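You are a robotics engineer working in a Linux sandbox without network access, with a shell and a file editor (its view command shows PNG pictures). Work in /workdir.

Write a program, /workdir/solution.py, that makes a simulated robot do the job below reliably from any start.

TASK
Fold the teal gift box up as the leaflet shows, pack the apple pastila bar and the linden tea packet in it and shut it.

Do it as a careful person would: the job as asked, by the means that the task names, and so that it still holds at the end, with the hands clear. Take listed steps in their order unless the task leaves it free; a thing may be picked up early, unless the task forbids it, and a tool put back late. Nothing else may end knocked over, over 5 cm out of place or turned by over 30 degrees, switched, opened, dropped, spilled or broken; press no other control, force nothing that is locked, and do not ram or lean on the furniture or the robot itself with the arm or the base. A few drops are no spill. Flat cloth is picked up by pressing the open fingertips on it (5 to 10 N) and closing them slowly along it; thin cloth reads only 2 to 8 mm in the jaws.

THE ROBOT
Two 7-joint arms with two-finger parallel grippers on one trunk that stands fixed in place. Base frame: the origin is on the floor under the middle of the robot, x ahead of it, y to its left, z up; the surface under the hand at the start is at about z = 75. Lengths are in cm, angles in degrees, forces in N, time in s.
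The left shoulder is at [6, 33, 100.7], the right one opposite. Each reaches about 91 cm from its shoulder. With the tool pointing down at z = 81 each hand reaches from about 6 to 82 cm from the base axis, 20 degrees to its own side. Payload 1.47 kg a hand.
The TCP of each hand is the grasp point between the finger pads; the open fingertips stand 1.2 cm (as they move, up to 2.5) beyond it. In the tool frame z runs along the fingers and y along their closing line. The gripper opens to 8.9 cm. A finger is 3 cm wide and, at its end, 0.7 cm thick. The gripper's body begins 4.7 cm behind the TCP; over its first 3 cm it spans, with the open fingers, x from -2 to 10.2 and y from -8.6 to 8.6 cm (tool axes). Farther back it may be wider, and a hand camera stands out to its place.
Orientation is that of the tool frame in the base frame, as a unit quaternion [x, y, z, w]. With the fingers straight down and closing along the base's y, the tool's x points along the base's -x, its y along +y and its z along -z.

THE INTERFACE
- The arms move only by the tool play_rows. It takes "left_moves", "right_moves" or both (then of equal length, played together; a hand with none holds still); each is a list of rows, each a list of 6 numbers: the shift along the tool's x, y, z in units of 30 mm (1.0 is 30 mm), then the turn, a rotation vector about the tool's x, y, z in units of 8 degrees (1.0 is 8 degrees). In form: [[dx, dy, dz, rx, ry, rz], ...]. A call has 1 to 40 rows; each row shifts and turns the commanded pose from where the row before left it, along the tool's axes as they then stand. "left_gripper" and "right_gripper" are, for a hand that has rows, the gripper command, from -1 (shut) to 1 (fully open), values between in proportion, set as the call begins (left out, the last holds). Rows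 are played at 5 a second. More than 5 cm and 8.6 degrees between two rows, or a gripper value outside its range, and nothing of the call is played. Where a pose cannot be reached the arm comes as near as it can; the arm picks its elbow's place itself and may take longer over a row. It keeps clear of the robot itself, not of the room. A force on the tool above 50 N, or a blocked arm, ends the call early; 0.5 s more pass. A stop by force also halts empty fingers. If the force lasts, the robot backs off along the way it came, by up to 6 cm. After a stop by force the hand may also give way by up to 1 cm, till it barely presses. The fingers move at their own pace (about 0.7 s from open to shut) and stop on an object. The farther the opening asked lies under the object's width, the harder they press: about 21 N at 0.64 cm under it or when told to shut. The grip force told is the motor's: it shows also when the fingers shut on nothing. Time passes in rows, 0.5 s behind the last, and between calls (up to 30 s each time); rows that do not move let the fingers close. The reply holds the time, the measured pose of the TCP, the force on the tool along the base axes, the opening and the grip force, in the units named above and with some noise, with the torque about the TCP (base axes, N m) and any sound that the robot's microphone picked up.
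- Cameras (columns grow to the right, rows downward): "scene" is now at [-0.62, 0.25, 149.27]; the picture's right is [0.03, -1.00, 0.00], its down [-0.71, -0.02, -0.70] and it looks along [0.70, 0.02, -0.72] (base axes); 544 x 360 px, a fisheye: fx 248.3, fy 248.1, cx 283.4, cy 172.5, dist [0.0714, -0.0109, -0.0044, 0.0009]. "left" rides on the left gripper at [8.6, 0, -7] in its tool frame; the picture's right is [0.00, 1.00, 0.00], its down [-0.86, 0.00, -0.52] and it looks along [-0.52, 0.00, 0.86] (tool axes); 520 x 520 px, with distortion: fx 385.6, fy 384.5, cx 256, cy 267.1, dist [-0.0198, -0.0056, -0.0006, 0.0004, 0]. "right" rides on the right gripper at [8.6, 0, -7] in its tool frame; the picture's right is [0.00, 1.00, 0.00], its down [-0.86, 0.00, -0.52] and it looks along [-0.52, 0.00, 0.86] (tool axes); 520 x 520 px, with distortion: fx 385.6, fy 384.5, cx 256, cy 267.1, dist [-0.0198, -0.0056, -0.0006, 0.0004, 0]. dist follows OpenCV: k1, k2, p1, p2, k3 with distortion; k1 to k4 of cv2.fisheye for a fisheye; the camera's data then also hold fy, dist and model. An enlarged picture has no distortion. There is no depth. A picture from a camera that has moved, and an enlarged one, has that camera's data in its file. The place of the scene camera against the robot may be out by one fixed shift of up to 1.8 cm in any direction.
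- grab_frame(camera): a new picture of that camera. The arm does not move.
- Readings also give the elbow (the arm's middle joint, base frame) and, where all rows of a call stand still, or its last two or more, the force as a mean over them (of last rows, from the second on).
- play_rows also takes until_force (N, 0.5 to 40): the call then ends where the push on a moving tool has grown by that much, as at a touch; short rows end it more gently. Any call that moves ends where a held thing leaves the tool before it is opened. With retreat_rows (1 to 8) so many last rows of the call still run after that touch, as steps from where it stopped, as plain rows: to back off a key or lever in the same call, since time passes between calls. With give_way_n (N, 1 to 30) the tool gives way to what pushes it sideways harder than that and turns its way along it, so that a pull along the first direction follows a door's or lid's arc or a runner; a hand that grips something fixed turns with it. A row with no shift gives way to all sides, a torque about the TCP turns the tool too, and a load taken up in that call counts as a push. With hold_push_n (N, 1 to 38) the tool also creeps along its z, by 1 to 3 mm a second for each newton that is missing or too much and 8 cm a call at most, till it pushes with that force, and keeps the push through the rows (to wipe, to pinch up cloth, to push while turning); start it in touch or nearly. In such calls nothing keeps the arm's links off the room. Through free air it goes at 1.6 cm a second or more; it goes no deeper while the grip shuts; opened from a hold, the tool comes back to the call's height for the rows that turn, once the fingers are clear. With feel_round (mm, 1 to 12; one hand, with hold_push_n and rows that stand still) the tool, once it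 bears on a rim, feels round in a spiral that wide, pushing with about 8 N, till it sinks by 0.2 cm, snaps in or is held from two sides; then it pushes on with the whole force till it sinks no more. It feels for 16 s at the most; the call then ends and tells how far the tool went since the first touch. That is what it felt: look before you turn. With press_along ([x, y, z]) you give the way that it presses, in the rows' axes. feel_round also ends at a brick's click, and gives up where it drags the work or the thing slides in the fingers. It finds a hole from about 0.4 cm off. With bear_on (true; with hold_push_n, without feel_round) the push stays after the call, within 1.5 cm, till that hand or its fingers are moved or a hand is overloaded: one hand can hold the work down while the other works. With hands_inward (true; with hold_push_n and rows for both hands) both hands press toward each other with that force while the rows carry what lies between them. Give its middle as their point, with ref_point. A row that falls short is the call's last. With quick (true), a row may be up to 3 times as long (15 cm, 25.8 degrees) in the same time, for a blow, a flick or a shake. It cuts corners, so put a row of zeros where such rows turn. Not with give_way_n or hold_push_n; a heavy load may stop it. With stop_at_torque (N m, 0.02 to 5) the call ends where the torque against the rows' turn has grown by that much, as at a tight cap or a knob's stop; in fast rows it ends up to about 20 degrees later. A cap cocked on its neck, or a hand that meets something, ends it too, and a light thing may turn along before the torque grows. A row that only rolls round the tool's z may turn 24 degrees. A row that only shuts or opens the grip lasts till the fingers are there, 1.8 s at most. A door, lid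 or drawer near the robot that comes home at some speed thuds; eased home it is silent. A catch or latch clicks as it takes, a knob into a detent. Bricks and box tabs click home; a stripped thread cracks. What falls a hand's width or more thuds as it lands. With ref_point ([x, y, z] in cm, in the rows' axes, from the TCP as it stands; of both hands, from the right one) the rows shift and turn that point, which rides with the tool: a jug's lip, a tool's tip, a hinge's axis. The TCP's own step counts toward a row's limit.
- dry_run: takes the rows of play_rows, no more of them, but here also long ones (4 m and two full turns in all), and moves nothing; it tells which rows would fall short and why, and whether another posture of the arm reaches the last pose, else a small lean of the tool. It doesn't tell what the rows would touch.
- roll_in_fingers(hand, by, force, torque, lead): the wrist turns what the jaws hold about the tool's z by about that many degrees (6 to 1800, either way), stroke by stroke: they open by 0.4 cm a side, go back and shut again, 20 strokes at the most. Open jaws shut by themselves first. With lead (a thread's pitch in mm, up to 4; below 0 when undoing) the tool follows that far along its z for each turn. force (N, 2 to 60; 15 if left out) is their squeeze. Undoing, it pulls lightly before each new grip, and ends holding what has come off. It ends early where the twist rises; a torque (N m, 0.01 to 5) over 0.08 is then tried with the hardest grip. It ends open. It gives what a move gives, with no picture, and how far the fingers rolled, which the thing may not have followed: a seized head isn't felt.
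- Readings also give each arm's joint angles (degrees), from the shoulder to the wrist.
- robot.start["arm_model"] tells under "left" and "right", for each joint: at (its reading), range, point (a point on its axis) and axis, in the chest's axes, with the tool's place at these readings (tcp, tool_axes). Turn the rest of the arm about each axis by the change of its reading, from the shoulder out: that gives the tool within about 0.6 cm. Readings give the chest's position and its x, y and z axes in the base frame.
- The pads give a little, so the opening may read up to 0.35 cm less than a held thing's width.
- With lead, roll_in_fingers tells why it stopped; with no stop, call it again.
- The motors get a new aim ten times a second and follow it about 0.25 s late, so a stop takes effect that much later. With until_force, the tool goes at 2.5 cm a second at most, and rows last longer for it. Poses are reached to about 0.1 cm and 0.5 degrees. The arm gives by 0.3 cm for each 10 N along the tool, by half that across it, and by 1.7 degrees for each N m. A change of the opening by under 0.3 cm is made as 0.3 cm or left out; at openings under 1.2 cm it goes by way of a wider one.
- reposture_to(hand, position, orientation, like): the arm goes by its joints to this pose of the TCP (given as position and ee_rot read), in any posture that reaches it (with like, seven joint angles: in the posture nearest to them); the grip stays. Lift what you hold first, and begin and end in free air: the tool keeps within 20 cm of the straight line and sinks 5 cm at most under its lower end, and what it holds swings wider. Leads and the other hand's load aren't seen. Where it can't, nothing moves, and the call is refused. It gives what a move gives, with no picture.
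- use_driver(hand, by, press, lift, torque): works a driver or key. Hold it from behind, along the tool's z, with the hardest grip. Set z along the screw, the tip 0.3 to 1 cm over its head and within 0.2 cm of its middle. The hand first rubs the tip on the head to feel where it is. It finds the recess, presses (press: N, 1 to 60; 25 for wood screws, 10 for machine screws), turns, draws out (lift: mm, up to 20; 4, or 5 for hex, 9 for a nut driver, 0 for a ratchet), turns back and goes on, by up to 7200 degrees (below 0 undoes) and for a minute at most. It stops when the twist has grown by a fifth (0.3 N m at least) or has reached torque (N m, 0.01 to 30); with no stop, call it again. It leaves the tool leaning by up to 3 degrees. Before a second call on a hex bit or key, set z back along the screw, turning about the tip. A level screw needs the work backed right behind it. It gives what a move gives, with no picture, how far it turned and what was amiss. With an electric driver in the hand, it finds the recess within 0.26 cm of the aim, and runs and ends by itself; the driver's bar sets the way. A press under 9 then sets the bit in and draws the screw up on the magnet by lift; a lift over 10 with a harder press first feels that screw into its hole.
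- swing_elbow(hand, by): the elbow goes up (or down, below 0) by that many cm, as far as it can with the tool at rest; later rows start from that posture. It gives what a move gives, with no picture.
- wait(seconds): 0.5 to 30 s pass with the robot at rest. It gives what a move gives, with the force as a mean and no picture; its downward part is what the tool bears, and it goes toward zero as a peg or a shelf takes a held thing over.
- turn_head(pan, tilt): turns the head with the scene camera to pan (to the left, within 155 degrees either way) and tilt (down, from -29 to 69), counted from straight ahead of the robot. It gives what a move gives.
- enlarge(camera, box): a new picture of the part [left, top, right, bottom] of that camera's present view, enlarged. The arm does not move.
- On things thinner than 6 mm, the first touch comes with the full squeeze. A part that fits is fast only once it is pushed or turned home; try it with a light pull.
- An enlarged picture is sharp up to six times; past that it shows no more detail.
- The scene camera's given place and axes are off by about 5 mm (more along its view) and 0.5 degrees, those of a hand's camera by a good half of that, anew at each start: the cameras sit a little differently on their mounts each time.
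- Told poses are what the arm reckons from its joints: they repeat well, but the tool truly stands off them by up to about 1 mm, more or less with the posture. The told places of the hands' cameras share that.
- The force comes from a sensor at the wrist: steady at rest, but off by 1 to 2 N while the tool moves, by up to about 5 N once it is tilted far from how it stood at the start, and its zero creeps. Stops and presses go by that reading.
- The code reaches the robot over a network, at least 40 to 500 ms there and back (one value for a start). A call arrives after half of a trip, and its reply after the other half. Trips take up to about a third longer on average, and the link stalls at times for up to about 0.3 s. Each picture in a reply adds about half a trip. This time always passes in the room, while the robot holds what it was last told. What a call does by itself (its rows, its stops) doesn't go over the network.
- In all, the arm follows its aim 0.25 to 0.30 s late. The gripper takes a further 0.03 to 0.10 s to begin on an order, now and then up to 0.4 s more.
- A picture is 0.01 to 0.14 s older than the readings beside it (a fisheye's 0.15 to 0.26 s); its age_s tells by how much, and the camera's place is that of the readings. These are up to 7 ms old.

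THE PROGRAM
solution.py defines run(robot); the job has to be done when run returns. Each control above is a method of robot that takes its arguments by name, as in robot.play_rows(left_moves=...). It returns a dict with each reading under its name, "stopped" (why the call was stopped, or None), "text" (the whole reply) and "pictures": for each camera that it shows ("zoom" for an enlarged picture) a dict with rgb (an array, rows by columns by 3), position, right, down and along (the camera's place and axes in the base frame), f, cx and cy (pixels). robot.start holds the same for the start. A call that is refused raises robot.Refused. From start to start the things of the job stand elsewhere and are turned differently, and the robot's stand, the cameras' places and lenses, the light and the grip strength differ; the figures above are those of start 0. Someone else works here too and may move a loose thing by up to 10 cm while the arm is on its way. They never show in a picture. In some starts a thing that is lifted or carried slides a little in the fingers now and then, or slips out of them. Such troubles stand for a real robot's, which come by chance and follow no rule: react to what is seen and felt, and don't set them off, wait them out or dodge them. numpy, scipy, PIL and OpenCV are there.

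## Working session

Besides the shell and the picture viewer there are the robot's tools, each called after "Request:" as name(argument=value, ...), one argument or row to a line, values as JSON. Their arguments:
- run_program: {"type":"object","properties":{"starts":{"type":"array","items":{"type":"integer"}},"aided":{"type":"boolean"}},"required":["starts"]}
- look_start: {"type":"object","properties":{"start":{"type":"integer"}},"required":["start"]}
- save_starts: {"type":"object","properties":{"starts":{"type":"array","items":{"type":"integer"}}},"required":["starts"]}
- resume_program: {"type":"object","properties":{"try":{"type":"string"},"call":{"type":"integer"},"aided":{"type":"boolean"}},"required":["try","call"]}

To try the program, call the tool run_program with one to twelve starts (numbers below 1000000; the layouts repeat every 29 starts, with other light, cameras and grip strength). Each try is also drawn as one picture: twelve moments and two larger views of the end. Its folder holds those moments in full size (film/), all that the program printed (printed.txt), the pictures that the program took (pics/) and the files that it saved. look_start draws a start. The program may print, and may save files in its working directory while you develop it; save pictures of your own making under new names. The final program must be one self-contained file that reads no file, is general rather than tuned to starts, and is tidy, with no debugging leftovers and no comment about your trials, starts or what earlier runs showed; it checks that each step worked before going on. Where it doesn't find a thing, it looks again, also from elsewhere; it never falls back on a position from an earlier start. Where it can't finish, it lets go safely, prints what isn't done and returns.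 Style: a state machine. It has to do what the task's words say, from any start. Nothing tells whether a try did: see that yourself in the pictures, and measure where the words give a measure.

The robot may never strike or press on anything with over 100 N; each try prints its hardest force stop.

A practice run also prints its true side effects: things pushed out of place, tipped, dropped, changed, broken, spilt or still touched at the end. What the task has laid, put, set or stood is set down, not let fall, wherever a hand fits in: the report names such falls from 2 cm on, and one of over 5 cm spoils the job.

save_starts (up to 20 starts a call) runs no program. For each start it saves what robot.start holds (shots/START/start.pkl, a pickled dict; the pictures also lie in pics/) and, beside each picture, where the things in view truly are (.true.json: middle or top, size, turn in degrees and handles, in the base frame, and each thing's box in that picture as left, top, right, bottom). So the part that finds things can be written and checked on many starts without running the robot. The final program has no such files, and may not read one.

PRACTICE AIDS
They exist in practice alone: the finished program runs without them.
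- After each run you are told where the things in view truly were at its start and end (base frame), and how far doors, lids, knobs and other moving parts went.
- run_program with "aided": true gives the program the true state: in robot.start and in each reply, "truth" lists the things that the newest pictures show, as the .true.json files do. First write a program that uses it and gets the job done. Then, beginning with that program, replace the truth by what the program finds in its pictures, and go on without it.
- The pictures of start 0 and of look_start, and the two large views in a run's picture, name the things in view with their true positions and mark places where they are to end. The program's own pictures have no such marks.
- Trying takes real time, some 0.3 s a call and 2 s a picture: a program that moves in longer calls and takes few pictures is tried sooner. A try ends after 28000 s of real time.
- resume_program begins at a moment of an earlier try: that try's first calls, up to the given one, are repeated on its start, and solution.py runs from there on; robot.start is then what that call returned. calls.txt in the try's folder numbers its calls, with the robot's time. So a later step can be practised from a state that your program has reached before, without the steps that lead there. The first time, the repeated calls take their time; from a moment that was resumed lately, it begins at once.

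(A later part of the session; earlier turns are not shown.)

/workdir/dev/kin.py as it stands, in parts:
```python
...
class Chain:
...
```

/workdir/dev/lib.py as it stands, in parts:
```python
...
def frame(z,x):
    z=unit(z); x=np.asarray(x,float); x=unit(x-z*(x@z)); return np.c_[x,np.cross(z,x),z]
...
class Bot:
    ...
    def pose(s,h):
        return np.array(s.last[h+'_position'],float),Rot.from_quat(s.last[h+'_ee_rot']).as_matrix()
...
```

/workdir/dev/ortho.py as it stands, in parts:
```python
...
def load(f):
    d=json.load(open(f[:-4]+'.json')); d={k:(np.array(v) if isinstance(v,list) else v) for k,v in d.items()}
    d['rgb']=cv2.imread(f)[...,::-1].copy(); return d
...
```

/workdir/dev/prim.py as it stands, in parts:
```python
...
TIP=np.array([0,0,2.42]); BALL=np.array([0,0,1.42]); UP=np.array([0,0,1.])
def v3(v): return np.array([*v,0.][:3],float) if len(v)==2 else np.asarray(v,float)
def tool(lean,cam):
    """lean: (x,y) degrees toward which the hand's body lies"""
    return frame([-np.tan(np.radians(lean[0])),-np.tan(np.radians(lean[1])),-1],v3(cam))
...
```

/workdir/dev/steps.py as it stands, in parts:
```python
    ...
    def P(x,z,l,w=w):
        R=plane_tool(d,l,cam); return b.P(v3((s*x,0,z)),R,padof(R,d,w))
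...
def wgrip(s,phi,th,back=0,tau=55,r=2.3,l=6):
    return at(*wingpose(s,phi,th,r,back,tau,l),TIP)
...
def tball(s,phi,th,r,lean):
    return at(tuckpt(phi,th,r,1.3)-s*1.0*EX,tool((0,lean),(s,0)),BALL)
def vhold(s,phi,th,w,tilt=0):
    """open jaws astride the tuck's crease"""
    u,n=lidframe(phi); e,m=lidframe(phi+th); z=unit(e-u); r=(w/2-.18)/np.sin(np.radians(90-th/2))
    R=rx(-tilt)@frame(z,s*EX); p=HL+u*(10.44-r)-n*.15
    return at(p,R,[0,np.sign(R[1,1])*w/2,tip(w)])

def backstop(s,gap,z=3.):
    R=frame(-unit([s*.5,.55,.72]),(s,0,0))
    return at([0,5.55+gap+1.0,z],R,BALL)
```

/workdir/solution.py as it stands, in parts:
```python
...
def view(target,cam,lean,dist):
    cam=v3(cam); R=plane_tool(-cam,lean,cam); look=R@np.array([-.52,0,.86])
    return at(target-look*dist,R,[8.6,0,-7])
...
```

View /workdir/pics/m.png

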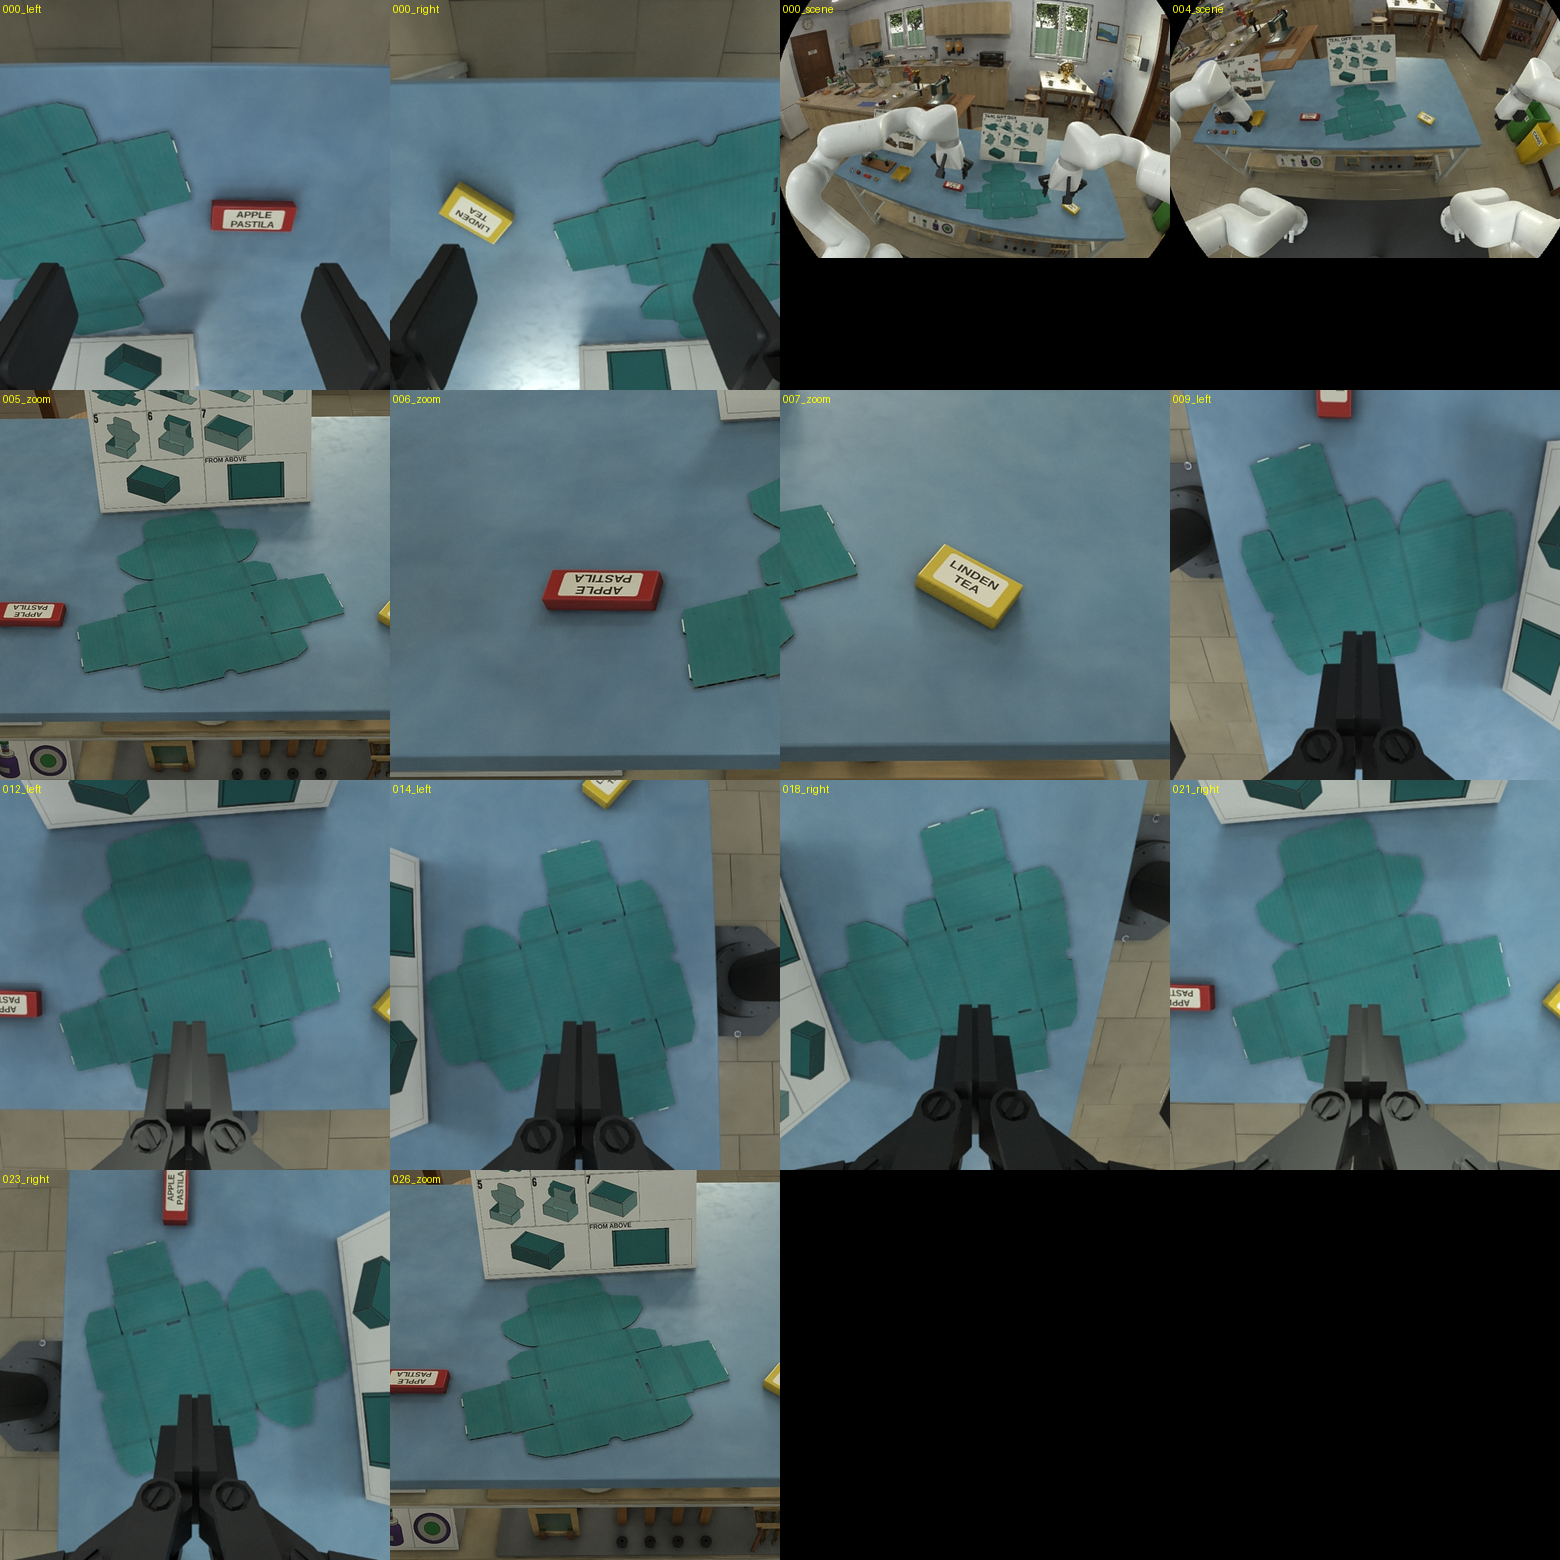

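```bash
mkdir -p /workdir/src; cd /workdir; cat > src/a_base.py <<'EOF'
"""Folds the teal gift box, packs the pastila bar and the tea packet, and shuts the lid.

Lengths are in cm, angles in degrees and forces in N. The box frame has its origin under
the middle of the box's floor, x along the box, y toward the lid and z up.
"""
import cv2
import numpy as np
from scipy.spatial.transform import Rotation

LEFT, RIGHT = "left", "right"
SIDE = {LEFT: 1, RIGHT: -1}
HAND = {1: LEFT, -1: RIGHT}
EX, EY, UP = np.eye(3)


class Failed(Exception):
    """A step did not have the effect that it should."""


# ---------------------------------------------------------------- geometry

def vec(v):
    return np.array([*v, 0.0][:3], float)


def unit(v):
    return np.asarray(v, float) / np.linalg.norm(v)


def cos_sin(angle):
    return np.cos(np.radians(angle)), np.sin(np.radians(angle))


def wrap(angle, period=360):
    return (angle + period / 2) % period - period / 2


def spin(axis, angle):
    """The rotation matrix for a turn about a unit axis."""
    x, y, z = axis
    k = np.array([[0, -z, y], [z, 0, -x], [-y, x, 0]])
    c, s = cos_sin(angle)
    return np.eye(3) + s * k + (1 - c) * k @ k


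def rotvec(matrix):
    return Rotation.from_matrix(matrix).as_rotvec(degrees=True)


def from_rotvec(v):
    angle = np.linalg.norm(v)
    return spin(v / angle, angle) if angle > 1e-9 else np.eye(3)


def turned(pose, point, axis, angle):
    """A pose (position, axes) after a turn about an axis through a point."""
    q = spin(axis, angle)
    return point + q @ (pose[0] - point), q @ pose[1]


def shifted(pose, by):
    return pose[0] + by, pose[1]

EOF
cat > src/b_model.py <<'EOF'

# ---------------------------------------------------------------- the box

HALF_CARD = 0.15
WALL_Y, SIDE_X, LID_X, LID_LENGTH = 5.4, 8.83, 7.7, 10.44
FRONT_EDGE = 11.65


class Panel:
    """A convex piece of the flat blank, hinged to its parent along its first edge."""

    def __init__(self, parent, outline, creases=()):
        self.parent = parent
        self.corners = corners = np.array([(x, y, HALF_CARD) for x, y in outline])
        edges = np.roll(corners, -1, 0) - corners
        lengths = np.linalg.norm(edges, axis=1)
        normals = np.cross(edges, UP) / lengths[:, None]
        self.normals = normals * np.sign(normals[0] @ (corners[0] - corners.mean(0)))
        self.offsets = (self.normals * corners).sum(1)
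        self.axis = np.cross(UP, self.normals[0])
        marks = [(i, t) for i, length in enumerate(lengths)
                 for n in [max(1, round(length / 0.6))] for t in (np.arange(n) + 0.5) / n]
        self.rim = np.array([corners[i] + t * edges[i] for i, t in marks])
        self.rim_normals = np.array([self.normals[i] for i, _ in marks])
        self.rim_is_cut = np.array([i not in (0, *creases) for i, _ in marks])


def make_panels():
    def across(points):
        return [(-points[0][0], points[0][1]), *points, *[(-x, y) for x, y in points[:0:-1]]]

    panels = {
        "floor": Panel(None, across([(SIDE_X, -WALL_Y), (SIDE_X, WALL_Y)]), (1, 2, 3)),
        "front": Panel("floor", across([(8.5, -WALL_Y), (8.5, -FRONT_EDGE)]), (1, 3)),
        "back": Panel("floor", across([(8.5, WALL_Y), (8.5, 11.71)]), (1, 2, 3)),
        "lid": Panel("back", across([(LID_X, 11.71), (LID_X, 22.15)]), (1, 2, 3)),
        "tuck": Panel("lid", across([(7.25, 22.15), (7.25, 25.8), (6.7, 27.2), (5.3, 27.8)])),
    }
    for s in (1, -1):
        def strip(x0, y0, x1, y1):
            return [(s * x0, -y0), (s * x0, y0), (s * x1, y1), (s * x1, -y1)]

        for wall, t in (("front", -1), ("back", 1)):
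            ear = [(8.5, 11.45), (8.5, 5.7), (13.45, 5.7), (13.45, 10.2), (12.2, 11.45)]
            panels[wall + " ear", s] = Panel(wall, [(s * x, t * y) for x, y in ear])
        panels["outer", s] = Panel("floor", strip(SIDE_X, 5.55, 15.13, 5.55), (2,))
        panels["top", s] = Panel(("outer", s), strip(15.13, 5.3, 15.81, 5.3), (2,))
        panels["inner", s] = Panel(("top", s), strip(15.81, 5.15, 21.85, 4.85))
        wing = [(LID_X, 21.4), (LID_X, 11.8), (13.1, 16.3), (13.1, 19.5)]
        panels["wing", s] = Panel("lid", [(s * x, y) for x, y in wing])
    return panels


PANELS = make_panels()


def placements(state):
    """Where each panel lies in the base frame: a rotation and a shift from the flat blank."""
    placed = {"floor": (spin(UP, state["yaw"]), np.array([state["x"], state["y"], state["z"]]))}
    for name, panel in PANELS.items():
        if panel.parent is not None:
            axes, shift = placed[panel.parent]
            fold, hinge = spin(panel.axis, state[name]), panel.corners[0]
            placed[name] = axes @ fold, shift + axes @ (hinge - fold @ hinge)
    return placed

EOF
cat > src/c_vision.py <<'EOF'

# ---------------------------------------------------------------- vision

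TEAL_LEVEL = 0.42
LENS_ERRORS = {camera: [(camera, i) for i in range(6)] for camera in ("scene", "hand")}


class View:
    """A picture, its camera and its colour classes.

    The state holds six corrections for each camera, along and about the axes of its mount.
    """

    def __init__(self, picture, camera="scene", mount=np.eye(3)):
        self.camera, self.mount = camera, mount
        self.position = np.array(picture["position"], float)
        self.axes = np.array([picture[k] for k in ("right", "down", "along")], float).T
        self.focal = np.array([picture["f"], picture.get("fy", picture["f"])])
        self.centre = np.array([picture["cx"], picture["cy"]])
        self.dist, self.fisheye = picture.get("dist"), picture.get("model") == "fisheye"
        self.rgb = cv2.GaussianBlur(np.asarray(picture["rgb"], np.float32), (0, 0), 0.7)
        r, g, b = cv2.split(self.rgb)
        self.cool, self.blue = np.log((g + 8) / (r + 8)), np.log((b + 8) / (g + 8))
        self.teal = self.cool - np.abs(self.blue)
        self.sharp_teal = g - r - np.abs(b - g)
        table = (self.cool > 0.12) & (self.blue > 0.02) & (self.teal < TEAL_LEVEL) & (g > 40)
        cool, blue = (np.median(c[table]) if table.any() else 0.3 for c in (self.cool, self.blue))
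        near = (np.abs(self.cool - cool - 0.05) < 0.2) & (np.abs(self.blue - blue) < 0.13)
        self.table = np.float32(near & (self.teal < TEAL_LEVEL))

    def eye(self, state):
        fix = np.array([state[k] for k in LENS_ERRORS[self.camera]])
        return self.position + self.mount @ fix[:3], from_rotvec(self.mount @ fix[3:]) @ self.axes

    def project(self, points, state):
        position, axes = self.eye(state)
        local = (points - position) @ axes
        xy, z, k = local[..., :2], local[..., 2:], self.dist
        if self.fisheye:
            r = np.linalg.norm(xy, axis=-1, keepdims=True) + 1e-9
            t = np.arctan2(r, z)
            xy = xy / r * t * np.polyval([*k[3::-1], 1], t * t)
        else:
            xy = xy / np.maximum(z, 1e-3)
            if k is not None:
                r2 = np.minimum((xy * xy).sum(-1, keepdims=True), 2)
                p = np.array([k[3], k[2]])
                xy = xy * (np.polyval([k[4], k[1], k[0], 1], r2) + 2 * (xy @ p)[..., None]) + r2 * p
        return self.centre + self.focal * xy

    def scale(self, point, state):
        """Pixels to the cm near a point."""
        return self.focal[0] / np.linalg.norm(point - self.eye(state)[0])


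def sample(image, pixels):
    pixels = np.float32(pixels)
    return cv2.remap(image, pixels[..., 0], pixels[..., 1], cv2.INTER_LINEAR)


class Edges:
    """The points of the model's rim at which a view should show teal ending."""

    def __init__(self, view, state):
        self.view = view
        placed, eye = placements(state), view.eye(state)[0]
        faces, parts = [], []
        for index, (name, panel) in enumerate(PANELS.items()):
            axes, shift = placed[name]
            local_eye = (eye - shift) @ axes
            face = np.sign(local_eye[2]) * HALF_CARD * UP
            faces.append((axes, shift, local_eye, HALF_CARD + face[2]))
            sight = local_eye - panel.rim
            sight /= np.linalg.norm(sight, axis=1)[:, None]
            striped = panel.rim_is_cut & ((sight * panel.rim_normals).sum(1) > 0.4)
            rim = panel.rim + face
            parts.append((np.full(len(rim), index), rim, rim @ axes.T + shift,
                          panel.rim_normals @ axes.T, striped, np.abs(sight[:, 2]) > 0.15))
        owner, local, points, normals, striped, usable = map(np.concatenate, zip(*parts))
        for index, (panel, (axes, shift, local_eye, level)) in enumerate(zip(PANELS.values(), faces)):
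            for offset in (-0.25, 0.3):
                rays = (points + offset * normals - shift) @ axes - local_eye
                depth = (level - local_eye[2]) / (rays[:, 2] + 1e-12)
                hits = (local_eye + rays * depth[:, None]) @ panel.normals.T - panel.offsets
                met = (hits.max(1) < 0.1) & (depth > 0) & (owner != index)
                usable &= ~(met & ((depth < 1.002) | ((offset > 0) & ~striped)))
        self.owner, self.local = owner[usable], local[usable]
        points, normals = points[usable], normals[usable]
        self.pixels = view.project(points, state)
        outward = view.project(points + 0.1 * normals, state) - self.pixels
        turns = np.array([axes[:, 2] for axes, *_ in faces])[self.owner]
        along = view.project(points + 0.1 * np.cross(normals, turns), state) - self.pixels
        across = along[:, ::-1] * [1, -1] / (np.linalg.norm(along, axis=1)[:, None] + 1e-9)
        self.across = across * np.sign((across * outward).sum(1))[:, None]
        self.scale = view.scale(placed["floor"][1], state)

    def search(self, reach):
        """Finds where the teal ends, within reach cm of each point."""
        margin = int(0.7 * self.scale) + 2
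        half = int(reach * self.scale) + 2
        steps = np.arange(-half - 4, half + margin + 1)
        line = self.pixels[:, None] + steps[None, :, None] * self.across[:, None]
        sharp, teal, table = (sample(i, line) for i in (self.view.sharp_teal, self.view.teal, self.view.table))
        teal = teal > TEAL_LEVEL

        def part(values, by):
            return values[:, 4 + by:2 * half + 5 + by]

        before, drop, after = (part(sharp, k - 1) - part(sharp, k + 1) for k in (-1, 0, 1))
        ends = part(teal, -2) & part(teal, -4) & ~(part(teal, 1) & part(teal, 2))
        open_beyond = (part(table, margin) > 0.5) | part(teal, margin)
        good = ends & open_beyond & (drop >= before) & (drop > after) & (drop > 10)
        offsets = np.arange(-half, half + 1)
        rows, best = np.arange(len(line)), np.where(good, np.abs(offsets), 1e9).argmin(1)
        a, b, c = before[rows, best], drop[rows, best], after[rows, best]
        self.found = good[rows, best]
        self.gap = offsets[best] + np.clip(0.5 * (a - c) / np.minimum(a - 2 * b + c, -1e-6), -0.5, 0.5)
        clear = (part(table, 0) > 0.5) | part(teal, 0)
        self.unhidden = self.found | (clear.mean(1) > 0.6)
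        return self

    def misfit(self, state, placed):
        """How many cm each found edge lies from the model's."""
        axes, shifts = (np.array(v)[self.owner] for v in zip(*placed.values()))
        pixels = self.view.project(np.einsum("nij,nj->ni", axes, self.local) + shifts, state)
        return ((((pixels - self.pixels) * self.across).sum(1) - self.gap) / self.scale)[self.found]

    def support(self, names=None):
        """How many points of the panels lie on an edge of the picture, and how many are in plain sight."""
        mine = np.isin(self.owner, [i for i, name in enumerate(PANELS) if names is None or name in names])
        return (mine & self.found & (np.abs(self.gap) < 0.2 * self.scale)).sum(), (mine & self.unhidden).sum()


def fit(views, state, spread, reaches=(1.5, 1.0, 0.6, 0.4, 0.3, 0.3)):
    """Moves the entries of the state that spread names till the model's edges meet the views'."""
    keys, prior = list(spread), state
    sigma = np.array([spread[k] for k in keys])
    for reach in reaches:
        edges = [Edges(view, state).search(reach) for view in views]

        def misfits(trial):
            placed = placements(trial)
            return np.concatenate([e.misfit(trial, placed) for e in edges])

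        errors = misfits(state)
        slopes = np.array([misfits({**state, k: state[k] + 0.01}) - errors for k in keys]).T / 0.01
        drift = np.array([state[k] - prior[k] for k in keys])
        step = np.zeros(len(keys))
        for _ in range(6):
            weights = 1 / (1 + ((errors + slopes @ step) / (0.25 * reach)) ** 2) ** 2 / 0.12 ** 2
            normal = slopes.T @ (slopes * weights[:, None]) + np.diag(sigma ** -2.0)
            step = -np.linalg.solve(normal, slopes.T @ (weights * errors) + drift / sigma ** 2)
        state = {**state, **{k: state[k] + d for k, d in zip(keys, step)}}
    return state

EOF
cat > dev/vis.py <<'EOF'
import sys,pickle,time
for f in('a_base','b_model','c_vision'): exec(open(f'/workdir/src/{f}.py').read())
np.set_printoptions(precision=2,suppress=True,linewidth=200)
def state0(x,y,yaw,z=75.): return {**{k:0. for k in PANELS if k!='floor'},**{k:0. for v in LENS_ERRORS.values() for k in v},'x':x,'y':y,'z':z,'yaw':yaw}
def overlay(v,st,S=1.5):
    e=Edges(v,st).search(.4); im=cv2.resize(np.uint8(v.rgb[...,::-1]),None,fx=S,fy=S,interpolation=cv2.INTER_CUBIC)
    for p,f,g,u in zip(e.pixels,e.found,e.gap,e.unhidden):
        cv2.circle(im,tuple(int(round((c+.5)*S-.5)) for c in p),1,(0,255,0) if f and abs(g)<.2*e.scale else (0,0,255) if u else (255,0,255),-1)
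    return im
def grid(ims,cols,size=520,file='/workdir/pics/m.png'):
    ims=[cv2.resize(i,(size,size)) for i in ims]
    while len(ims)%cols: ims.append(ims[0]*0)
    cv2.imwrite(file,np.vstack([np.hstack(ims[i:i+cols]) for i in range(0,len(ims),cols)]))
EOF
cat > /tmp/t.py <<'EOF'
exec(open('/workdir/dev/vis.py').read())
out=[]
for n in(4,6):
    D,c,B=pickle.load(open(f'/workdir/runs/059_start{n}/data.pkl','rb')); yaw=np.degrees(np.arctan2(B[1,0],B[0,0])); print('true',c,yaw)
    for h in('left','right'):
        V=[View(p,'hand',P[1]) for k,p,P,_ in D if k==h]; Z=View(D[-1][1]); t=time.time()
        st=state0(c[0],c[1],yaw); s1=fit([Z],st,dict(x=3,y=3,yaw=3),(3,2,1,.5)); s2=fit(V,st,dict(x=3,y=3,yaw=3))
        st={**s2,('scene',0):s2['x']-s1['x'],('scene',1):s2['y']-s1['y']}
        sp=dict(x=3,y=3,z=1,yaw=3,**{}); sp.update(zip(LENS_ERRORS['scene'],[1.5]*3+[.5]*3)); sp.update(zip(LENS_ERRORS['hand'],[.3]*3+[.3]*3))
        st=fit(V+[Z],st,sp,(1,.6,.4,.3,.3,.3))
        print(h,np.array([st['x']-c[0],st['y']-c[1],st['z']-75,st['yaw']-yaw]),*[np.array([st[k] for k in v]) for v in LENS_ERRORS.values()],[tuple(map(int,Edges(v,st).search(.4).support())) for v in V+[Z]],round(time.time()-t,1))
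        out.append((V+[Z],st))
pickle.dump([s for _,s in out],open('/tmp/st.pkl','wb'))
acc=0;w=0; res=25
X,Y=np.meshgrid(np.arange(-24,24,1/res),np.arange(29,-13,-1/res))
for V,st in out:
    A,t=placements(st)['floor']; P=np.stack([X,Y,X*0+.3],-1)@A.T+t
    for v in V[:3]:
        uv=v.project(P,st); im=sample(v.rgb,uv); ok=((sample(v.teal,uv)>TEAL_LEVEL)|(sample(v.table,uv)>.5)); ok=cv2.erode(cv2.morphologyEx(np.uint8(ok),cv2.MORPH_CLOSE,np.ones((25,25))),np.ones((15,15)))[...,None]
        acc=acc+im*ok; w=w+ok
im=np.uint8(acc/np.maximum(w,1))[...,::-1].copy(); cv2.imwrite('/tmp/avg.png',im)
for p in PANELS.values(): cv2.polylines(im,[np.int32(np.c_[(p.corners[:,0]+24)*res,(29-p.corners[:,1])*res]*16)],1,(0,0,255),1,cv2.LINE_AA,4)
cv2.imwrite('/workdir/pics/m.png',im)
EOF
python3 /tmp/t.py
```

```text
true [58.7  4.4 75. ] -74.0
left [-0.09 -0.06  0.12 -0.31] [ 0.19 -0.06 -0.23  0.34  0.11 -0.3 ] [-0.18  0.18  0.6   0.07  0.18 -0.05] [(187, 238), (213, 258), (201, 248), (224, 280)] 0.5
right [ 0.11 -0.02 -0.07 -0.32] [ 0.4  -0.01 -0.41  0.34  0.12 -0.3 ] [-0.46 -0.03  0.07  0.14  0.02  0.2 ] [(204, 248), (214, 258), (181, 234), (224, 280)] 0.5
true [54.3 -5.9 75. ] -119.0
left [-0.01 -0.07 -0.04  0.02] [-0.5  -0.61  0.81 -0.29 -0.66  0.18] [-0.06 -0.29 -0.24 -0.21 -0.13 -0.03] [(179, 217), (198, 244), (178, 218), (227, 269)] 0.3
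right [-0.06 -0.02 -0.1   0.03] [-0.55 -0.55  0.75 -0.3  -0.66  0.19] [ 0.33 -0.   -0.51  0.12 -0.29 -0.01] [(179, 231), (198, 244), (184, 223), (227, 269)] 0.3
```

View /workdir/pics/m.png

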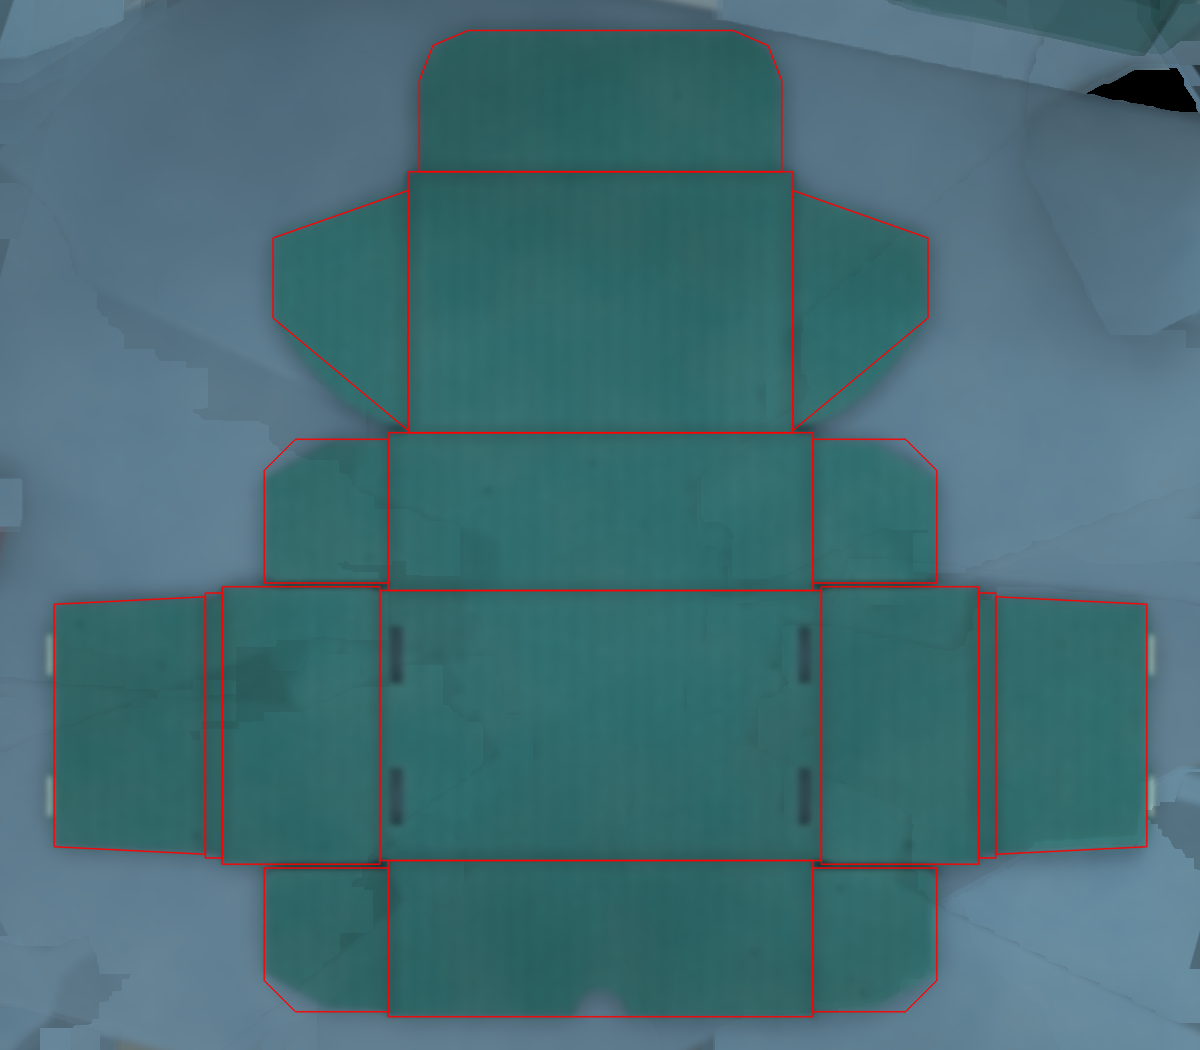

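```bash
cd /workdir; python3 - <<'EOF'
import cv2,numpy as np
im=cv2.imread('/tmp/avg.png').astype(np.float32); res=25
im=(im[:,1:]+im[:,1:][:,::-1])/2; b,g,r=cv2.split(im); d=g-r-abs(b-g)
print(d[700,600],d[20,200]); m=np.uint8(d>(d[700,600]+d[300,200])/2*.92)
c=max(cv2.findContours(m,cv2.RETR_EXTERNAL,cv2.CHAIN_APPROX_NONE)[0],key=len)
p=cv2.approxPolyDP(c,2.0,True)[:,0]; P=np.c_[(p[:,0]+1)/res-24,29-p[:,1]/res]
print([tuple(q) for q in P.round(2).tolist() if q[0]>-1])
EOF
```

```text
62.0 18.5
[(-0.64, -10.72), (-0.16, -10.52), (0.64, -10.72), (1.12, -11.44), (1.44, -11.6), (7.24, -11.64), (8.2, -11.6), (8.84, -11.36), (10.76, -11.28), (12.6, -10.36), (13.4, -9.76), (13.4, -6.28), (13.04, -5.76), (13.08, -5.56), (14.88, -5.48), (15.28, -5.08), (15.72, -5.0), (17.16, -5.04), (21.68, -4.8), (21.84, -4.6), (22.0, -2.28), (21.84, -1.64), (21.8, 1.48), (21.96, 1.96), (21.96, 3.72), (21.8, 4.64), (21.52, 4.8), (15.48, 5.0), (14.76, 5.48), (13.08, 5.56), (13.0, 5.72), (13.36, 6.12), (13.44, 6.44), (13.36, 9.84), (11.08, 11.2), (8.64, 11.44), (7.92, 11.88), (8.0, 12.0), (9.2, 12.36), (10.2, 12.96), (11.32, 14.0), (12.36, 15.32), (13.04, 16.48), (13.04, 19.12), (12.96, 19.48), (12.6, 19.72), (7.72, 21.44), (7.6, 21.92), (7.16, 22.28), (7.16, 25.64), (7.0, 26.36), (6.64, 26.96), (5.8, 27.56), (5.0, 27.72)]
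```

```bash
cd /workdir; cat > /tmp/t2.py <<'EOF'
import sys; sys.path.insert(0,'/workdir/dev')
from steps import *
st=pickle.load(open('/workdir/shots/17/start.pkl','rb')); ch={h:Chain(st,h) for h in('left','right')}
def seed(h):
    q=np.array(st[h+'_joint angles']); q[6]=0
    return ch[h].ik(np.array([42,36*(1 if h=='left' else -1),102.]),frame([0,0,-1],[1,0,0]),q,n=200)[0]
def chk(tag,h,c,B,P):
    q,e=ch[h].ik(c+B@P[0],B@P[1],seed(h),n=300); print(tag,q[3].round(),q[6].round(),round(e,1),end=' | ')
for X in(48,51,54):
    c=np.array([X,0,75.]); B=rz(90); print('\n',X,end=' ')
    for a in((111,122,4.3,0),(157,122,4.3,0),(157,122,4.3,15)): chk(a,'right',c,B,vhold(-1,*a))
    chk('tball','right',c,B,tball(-1,111,120,3.8,10)); chk('wg','left',c,B,wgrip(1,76,85)); chk('bs','left',c,B,backstop(1,0))
    chk('handle','right',c,B,at(v3((-4.5,-5.9,12)),rx(8)@tool((-15,0),(-1,0)),TIP)); chk('h0','right',c,B,at(v3((0,-5.9,12)),rx(8)@tool((0,0),(1,0)),TIP))
print()
import json,glob
for i in range(20):
    T={t['name']:t for f in glob.glob(f'shots/{i}/pics/*.true.json') for t in (lambda j:j if isinstance(j,list) else j.get('things',j))(json.load(open(f)))}['teal gift box']
    c=np.array([*T['centre'][:2],75]); B=rz(T['yaw']); m=1 if B[0,0]>0 else -1; F,K=('right','left')[::m]; print(i,T['yaw'],end=' ')
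    own=B.T@[0,m,0]
    for up in(0,8): chk('K',K,c,B,at(v3((-3*m,4.3,up)),tool(np.array([0,14])+20*own[:2],(m,0)),TIP))
    chk('F',F,c,B,at(v3((-3*m,-10,4)),tool((0,-4),(m,0)),TIP)); chk('F',F,c,B,at(v3((-3*m,-3.6,6)),tool((0,0),(m,0)),TIP)); print()
EOF
python3 /tmp/t2.py
```

```text
 48 (111, 122, 4.3, 0) 118.0 131.0 0.0 | (157, 122, 4.3, 0) 47.0 107.0 0.0 | (157, 122, 4.3, 15) 75.0 104.0 0.0 | tball 112.0 128.0 0.0 | wg 108.0 22.0 0.0 | bs 152.0 71.0 0.0 | handle 100.0 90.0 0.0 | h0 84.0 -36.0 0.0 | 
 51 (111, 122, 4.3, 0) 112.0 125.0 0.0 | (157, 122, 4.3, 0) 21.0 124.0 0.4 | (157, 122, 4.3, 15) 64.0 104.0 0.0 | tball 107.0 122.0 0.0 | wg 101.0 20.0 0.0 | bs 137.0 -10.0 0.0 | handle 92.0 89.0 0.0 | h0 73.0 -34.0 0.0 | 
 54 (111, 122, 4.3, 0) 106.0 119.0 0.0 | (157, 122, 4.3, 0) 17.0 123.0 2.1 | (157, 122, 4.3, 15) 49.0 106.0 0.0 | tball 100.0 116.0 0.0 | wg 93.0 18.0 0.0 | bs 131.0 -18.0 0.0 | handle 83.0 88.0 0.0 | h0 61.0 -33.0 2.5 | 
0 -66.0 K 97.0 -93.0 0.0 | K 95.0 -88.0 0.0 | F 86.0 105.0 0.0 | F 51.0 105.0 0.0 | 
1 -26.0 K 112.0 -48.0 0.0 | K 113.0 -39.0 0.0 | F 136.0 37.0 0.0 | F 120.0 43.0 0.0 | 
2 -158.0 K 101.0 1.0 0.0 | K 101.0 2.0 0.0 | F 114.0 37.0 0.0 | F 96.0 46.0 0.0 | 
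3 -125.0 K 99.0 -18.0 0.0 | K 98.0 -18.0 0.0 | F 134.0 87.0 0.0 | F 114.0 85.0 0.0 | 
4 -74.0 K 81.0 -82.0 0.0 | K 80.0 -79.0 0.0 | F 108.0 101.0 0.0 | F 85.0 96.0 0.0 | 
5 -69.0 K 105.0 -79.0 0.0 | K 105.0 -73.0 0.0 | F 136.0 110.0 0.0 | F 118.0 98.0 0.0 | 
6 -119.0 K 103.0 -29.0 0.0 | K 102.0 -29.0 0.0 | F 119.0 104.0 0.0 | F 97.0 99.0 0.0 | 
7 -53.0 K 90.0 -60.0 0.0 | K 89.0 -55.0 0.0 | F 132.0 69.0 0.0 | F 111.0 67.0 0.0 | 
8 -69.0 K 89.0 -80.0 0.0 | K 88.0 -75.0 0.0 | F 116.0 97.0 0.0 | F 94.0 91.0 0.0 | 
9 -65.0 K 117.0 -93.0 0.0 | K 116.0 -85.0 0.0 | F 112.0 112.0 0.0 | F 91.0 104.0 0.0 | 
10 -113.0 K 94.0 -23.0 0.0 | K 93.0 -23.0 0.0 | F 144.0 100.0 0.0 | F 126.0 96.0 0.0 | 
11 -119.0 K 95.0 -23.0 0.0 | K 94.0 -23.0 0.0 | F 132.0 95.0 0.0 | F 112.0 91.0 0.0 | 
12 -123.0 K 73.0 -21.0 0.0 | K 72.0 -20.0 0.0 | F 125.0 77.0 0.0 | F 104.0 77.0 0.0 | 
13 -58.0 K 71.0 -59.0 0.0 | K 70.0 -55.0 0.0 | F 121.0 67.0 0.0 | F 99.0 67.0 0.0 | 
14 -96.0 K 56.0 -32.0 4.1 | K 54.0 -31.0 4.8 | F 129.0 114.0 0.0 | F 110.0 105.0 0.0 | 
15 -115.0 K 53.0 -12.0 9.1 | K 52.0 -10.0 9.4 | F 136.0 78.0 0.0 | F 116.0 77.0 0.0 | 
16 -34.0 K 97.0 -45.0 0.0 | K 98.0 -39.0 0.0 | F 136.0 38.0 0.0 | F 119.0 43.0 0.0 | 
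17 12.0 K 125.0 -26.0 0.0 | K 127.0 -11.0 0.0 | F 123.0 -16.0 0.0 | F 118.0 -2.0 0.0 | 
18 -111.0 K 82.0 -37.0 0.0 | K 81.0 -36.0 0.0 | F 110.0 106.0 0.0 | F 86.0 101.0 0.0 | 
19 122.0 K 108.0 19.0 0.0 | K 109.0 29.0 0.0 | F 32.0 -35.0 1.5 | F 49.0 -36.0 0.0 | 
```

```bash
cd /workdir; ls; ls src dev
```

```text
dev
pics
runs
shots
solution.py
src
start0
dev:
__pycache__
geo.py
kin.py
lib.py
mont.py
ortho.py
p
prim.py
steps.py
top.py
vis.py

src:
a_base.py
b_model.py
c_vision.py
```

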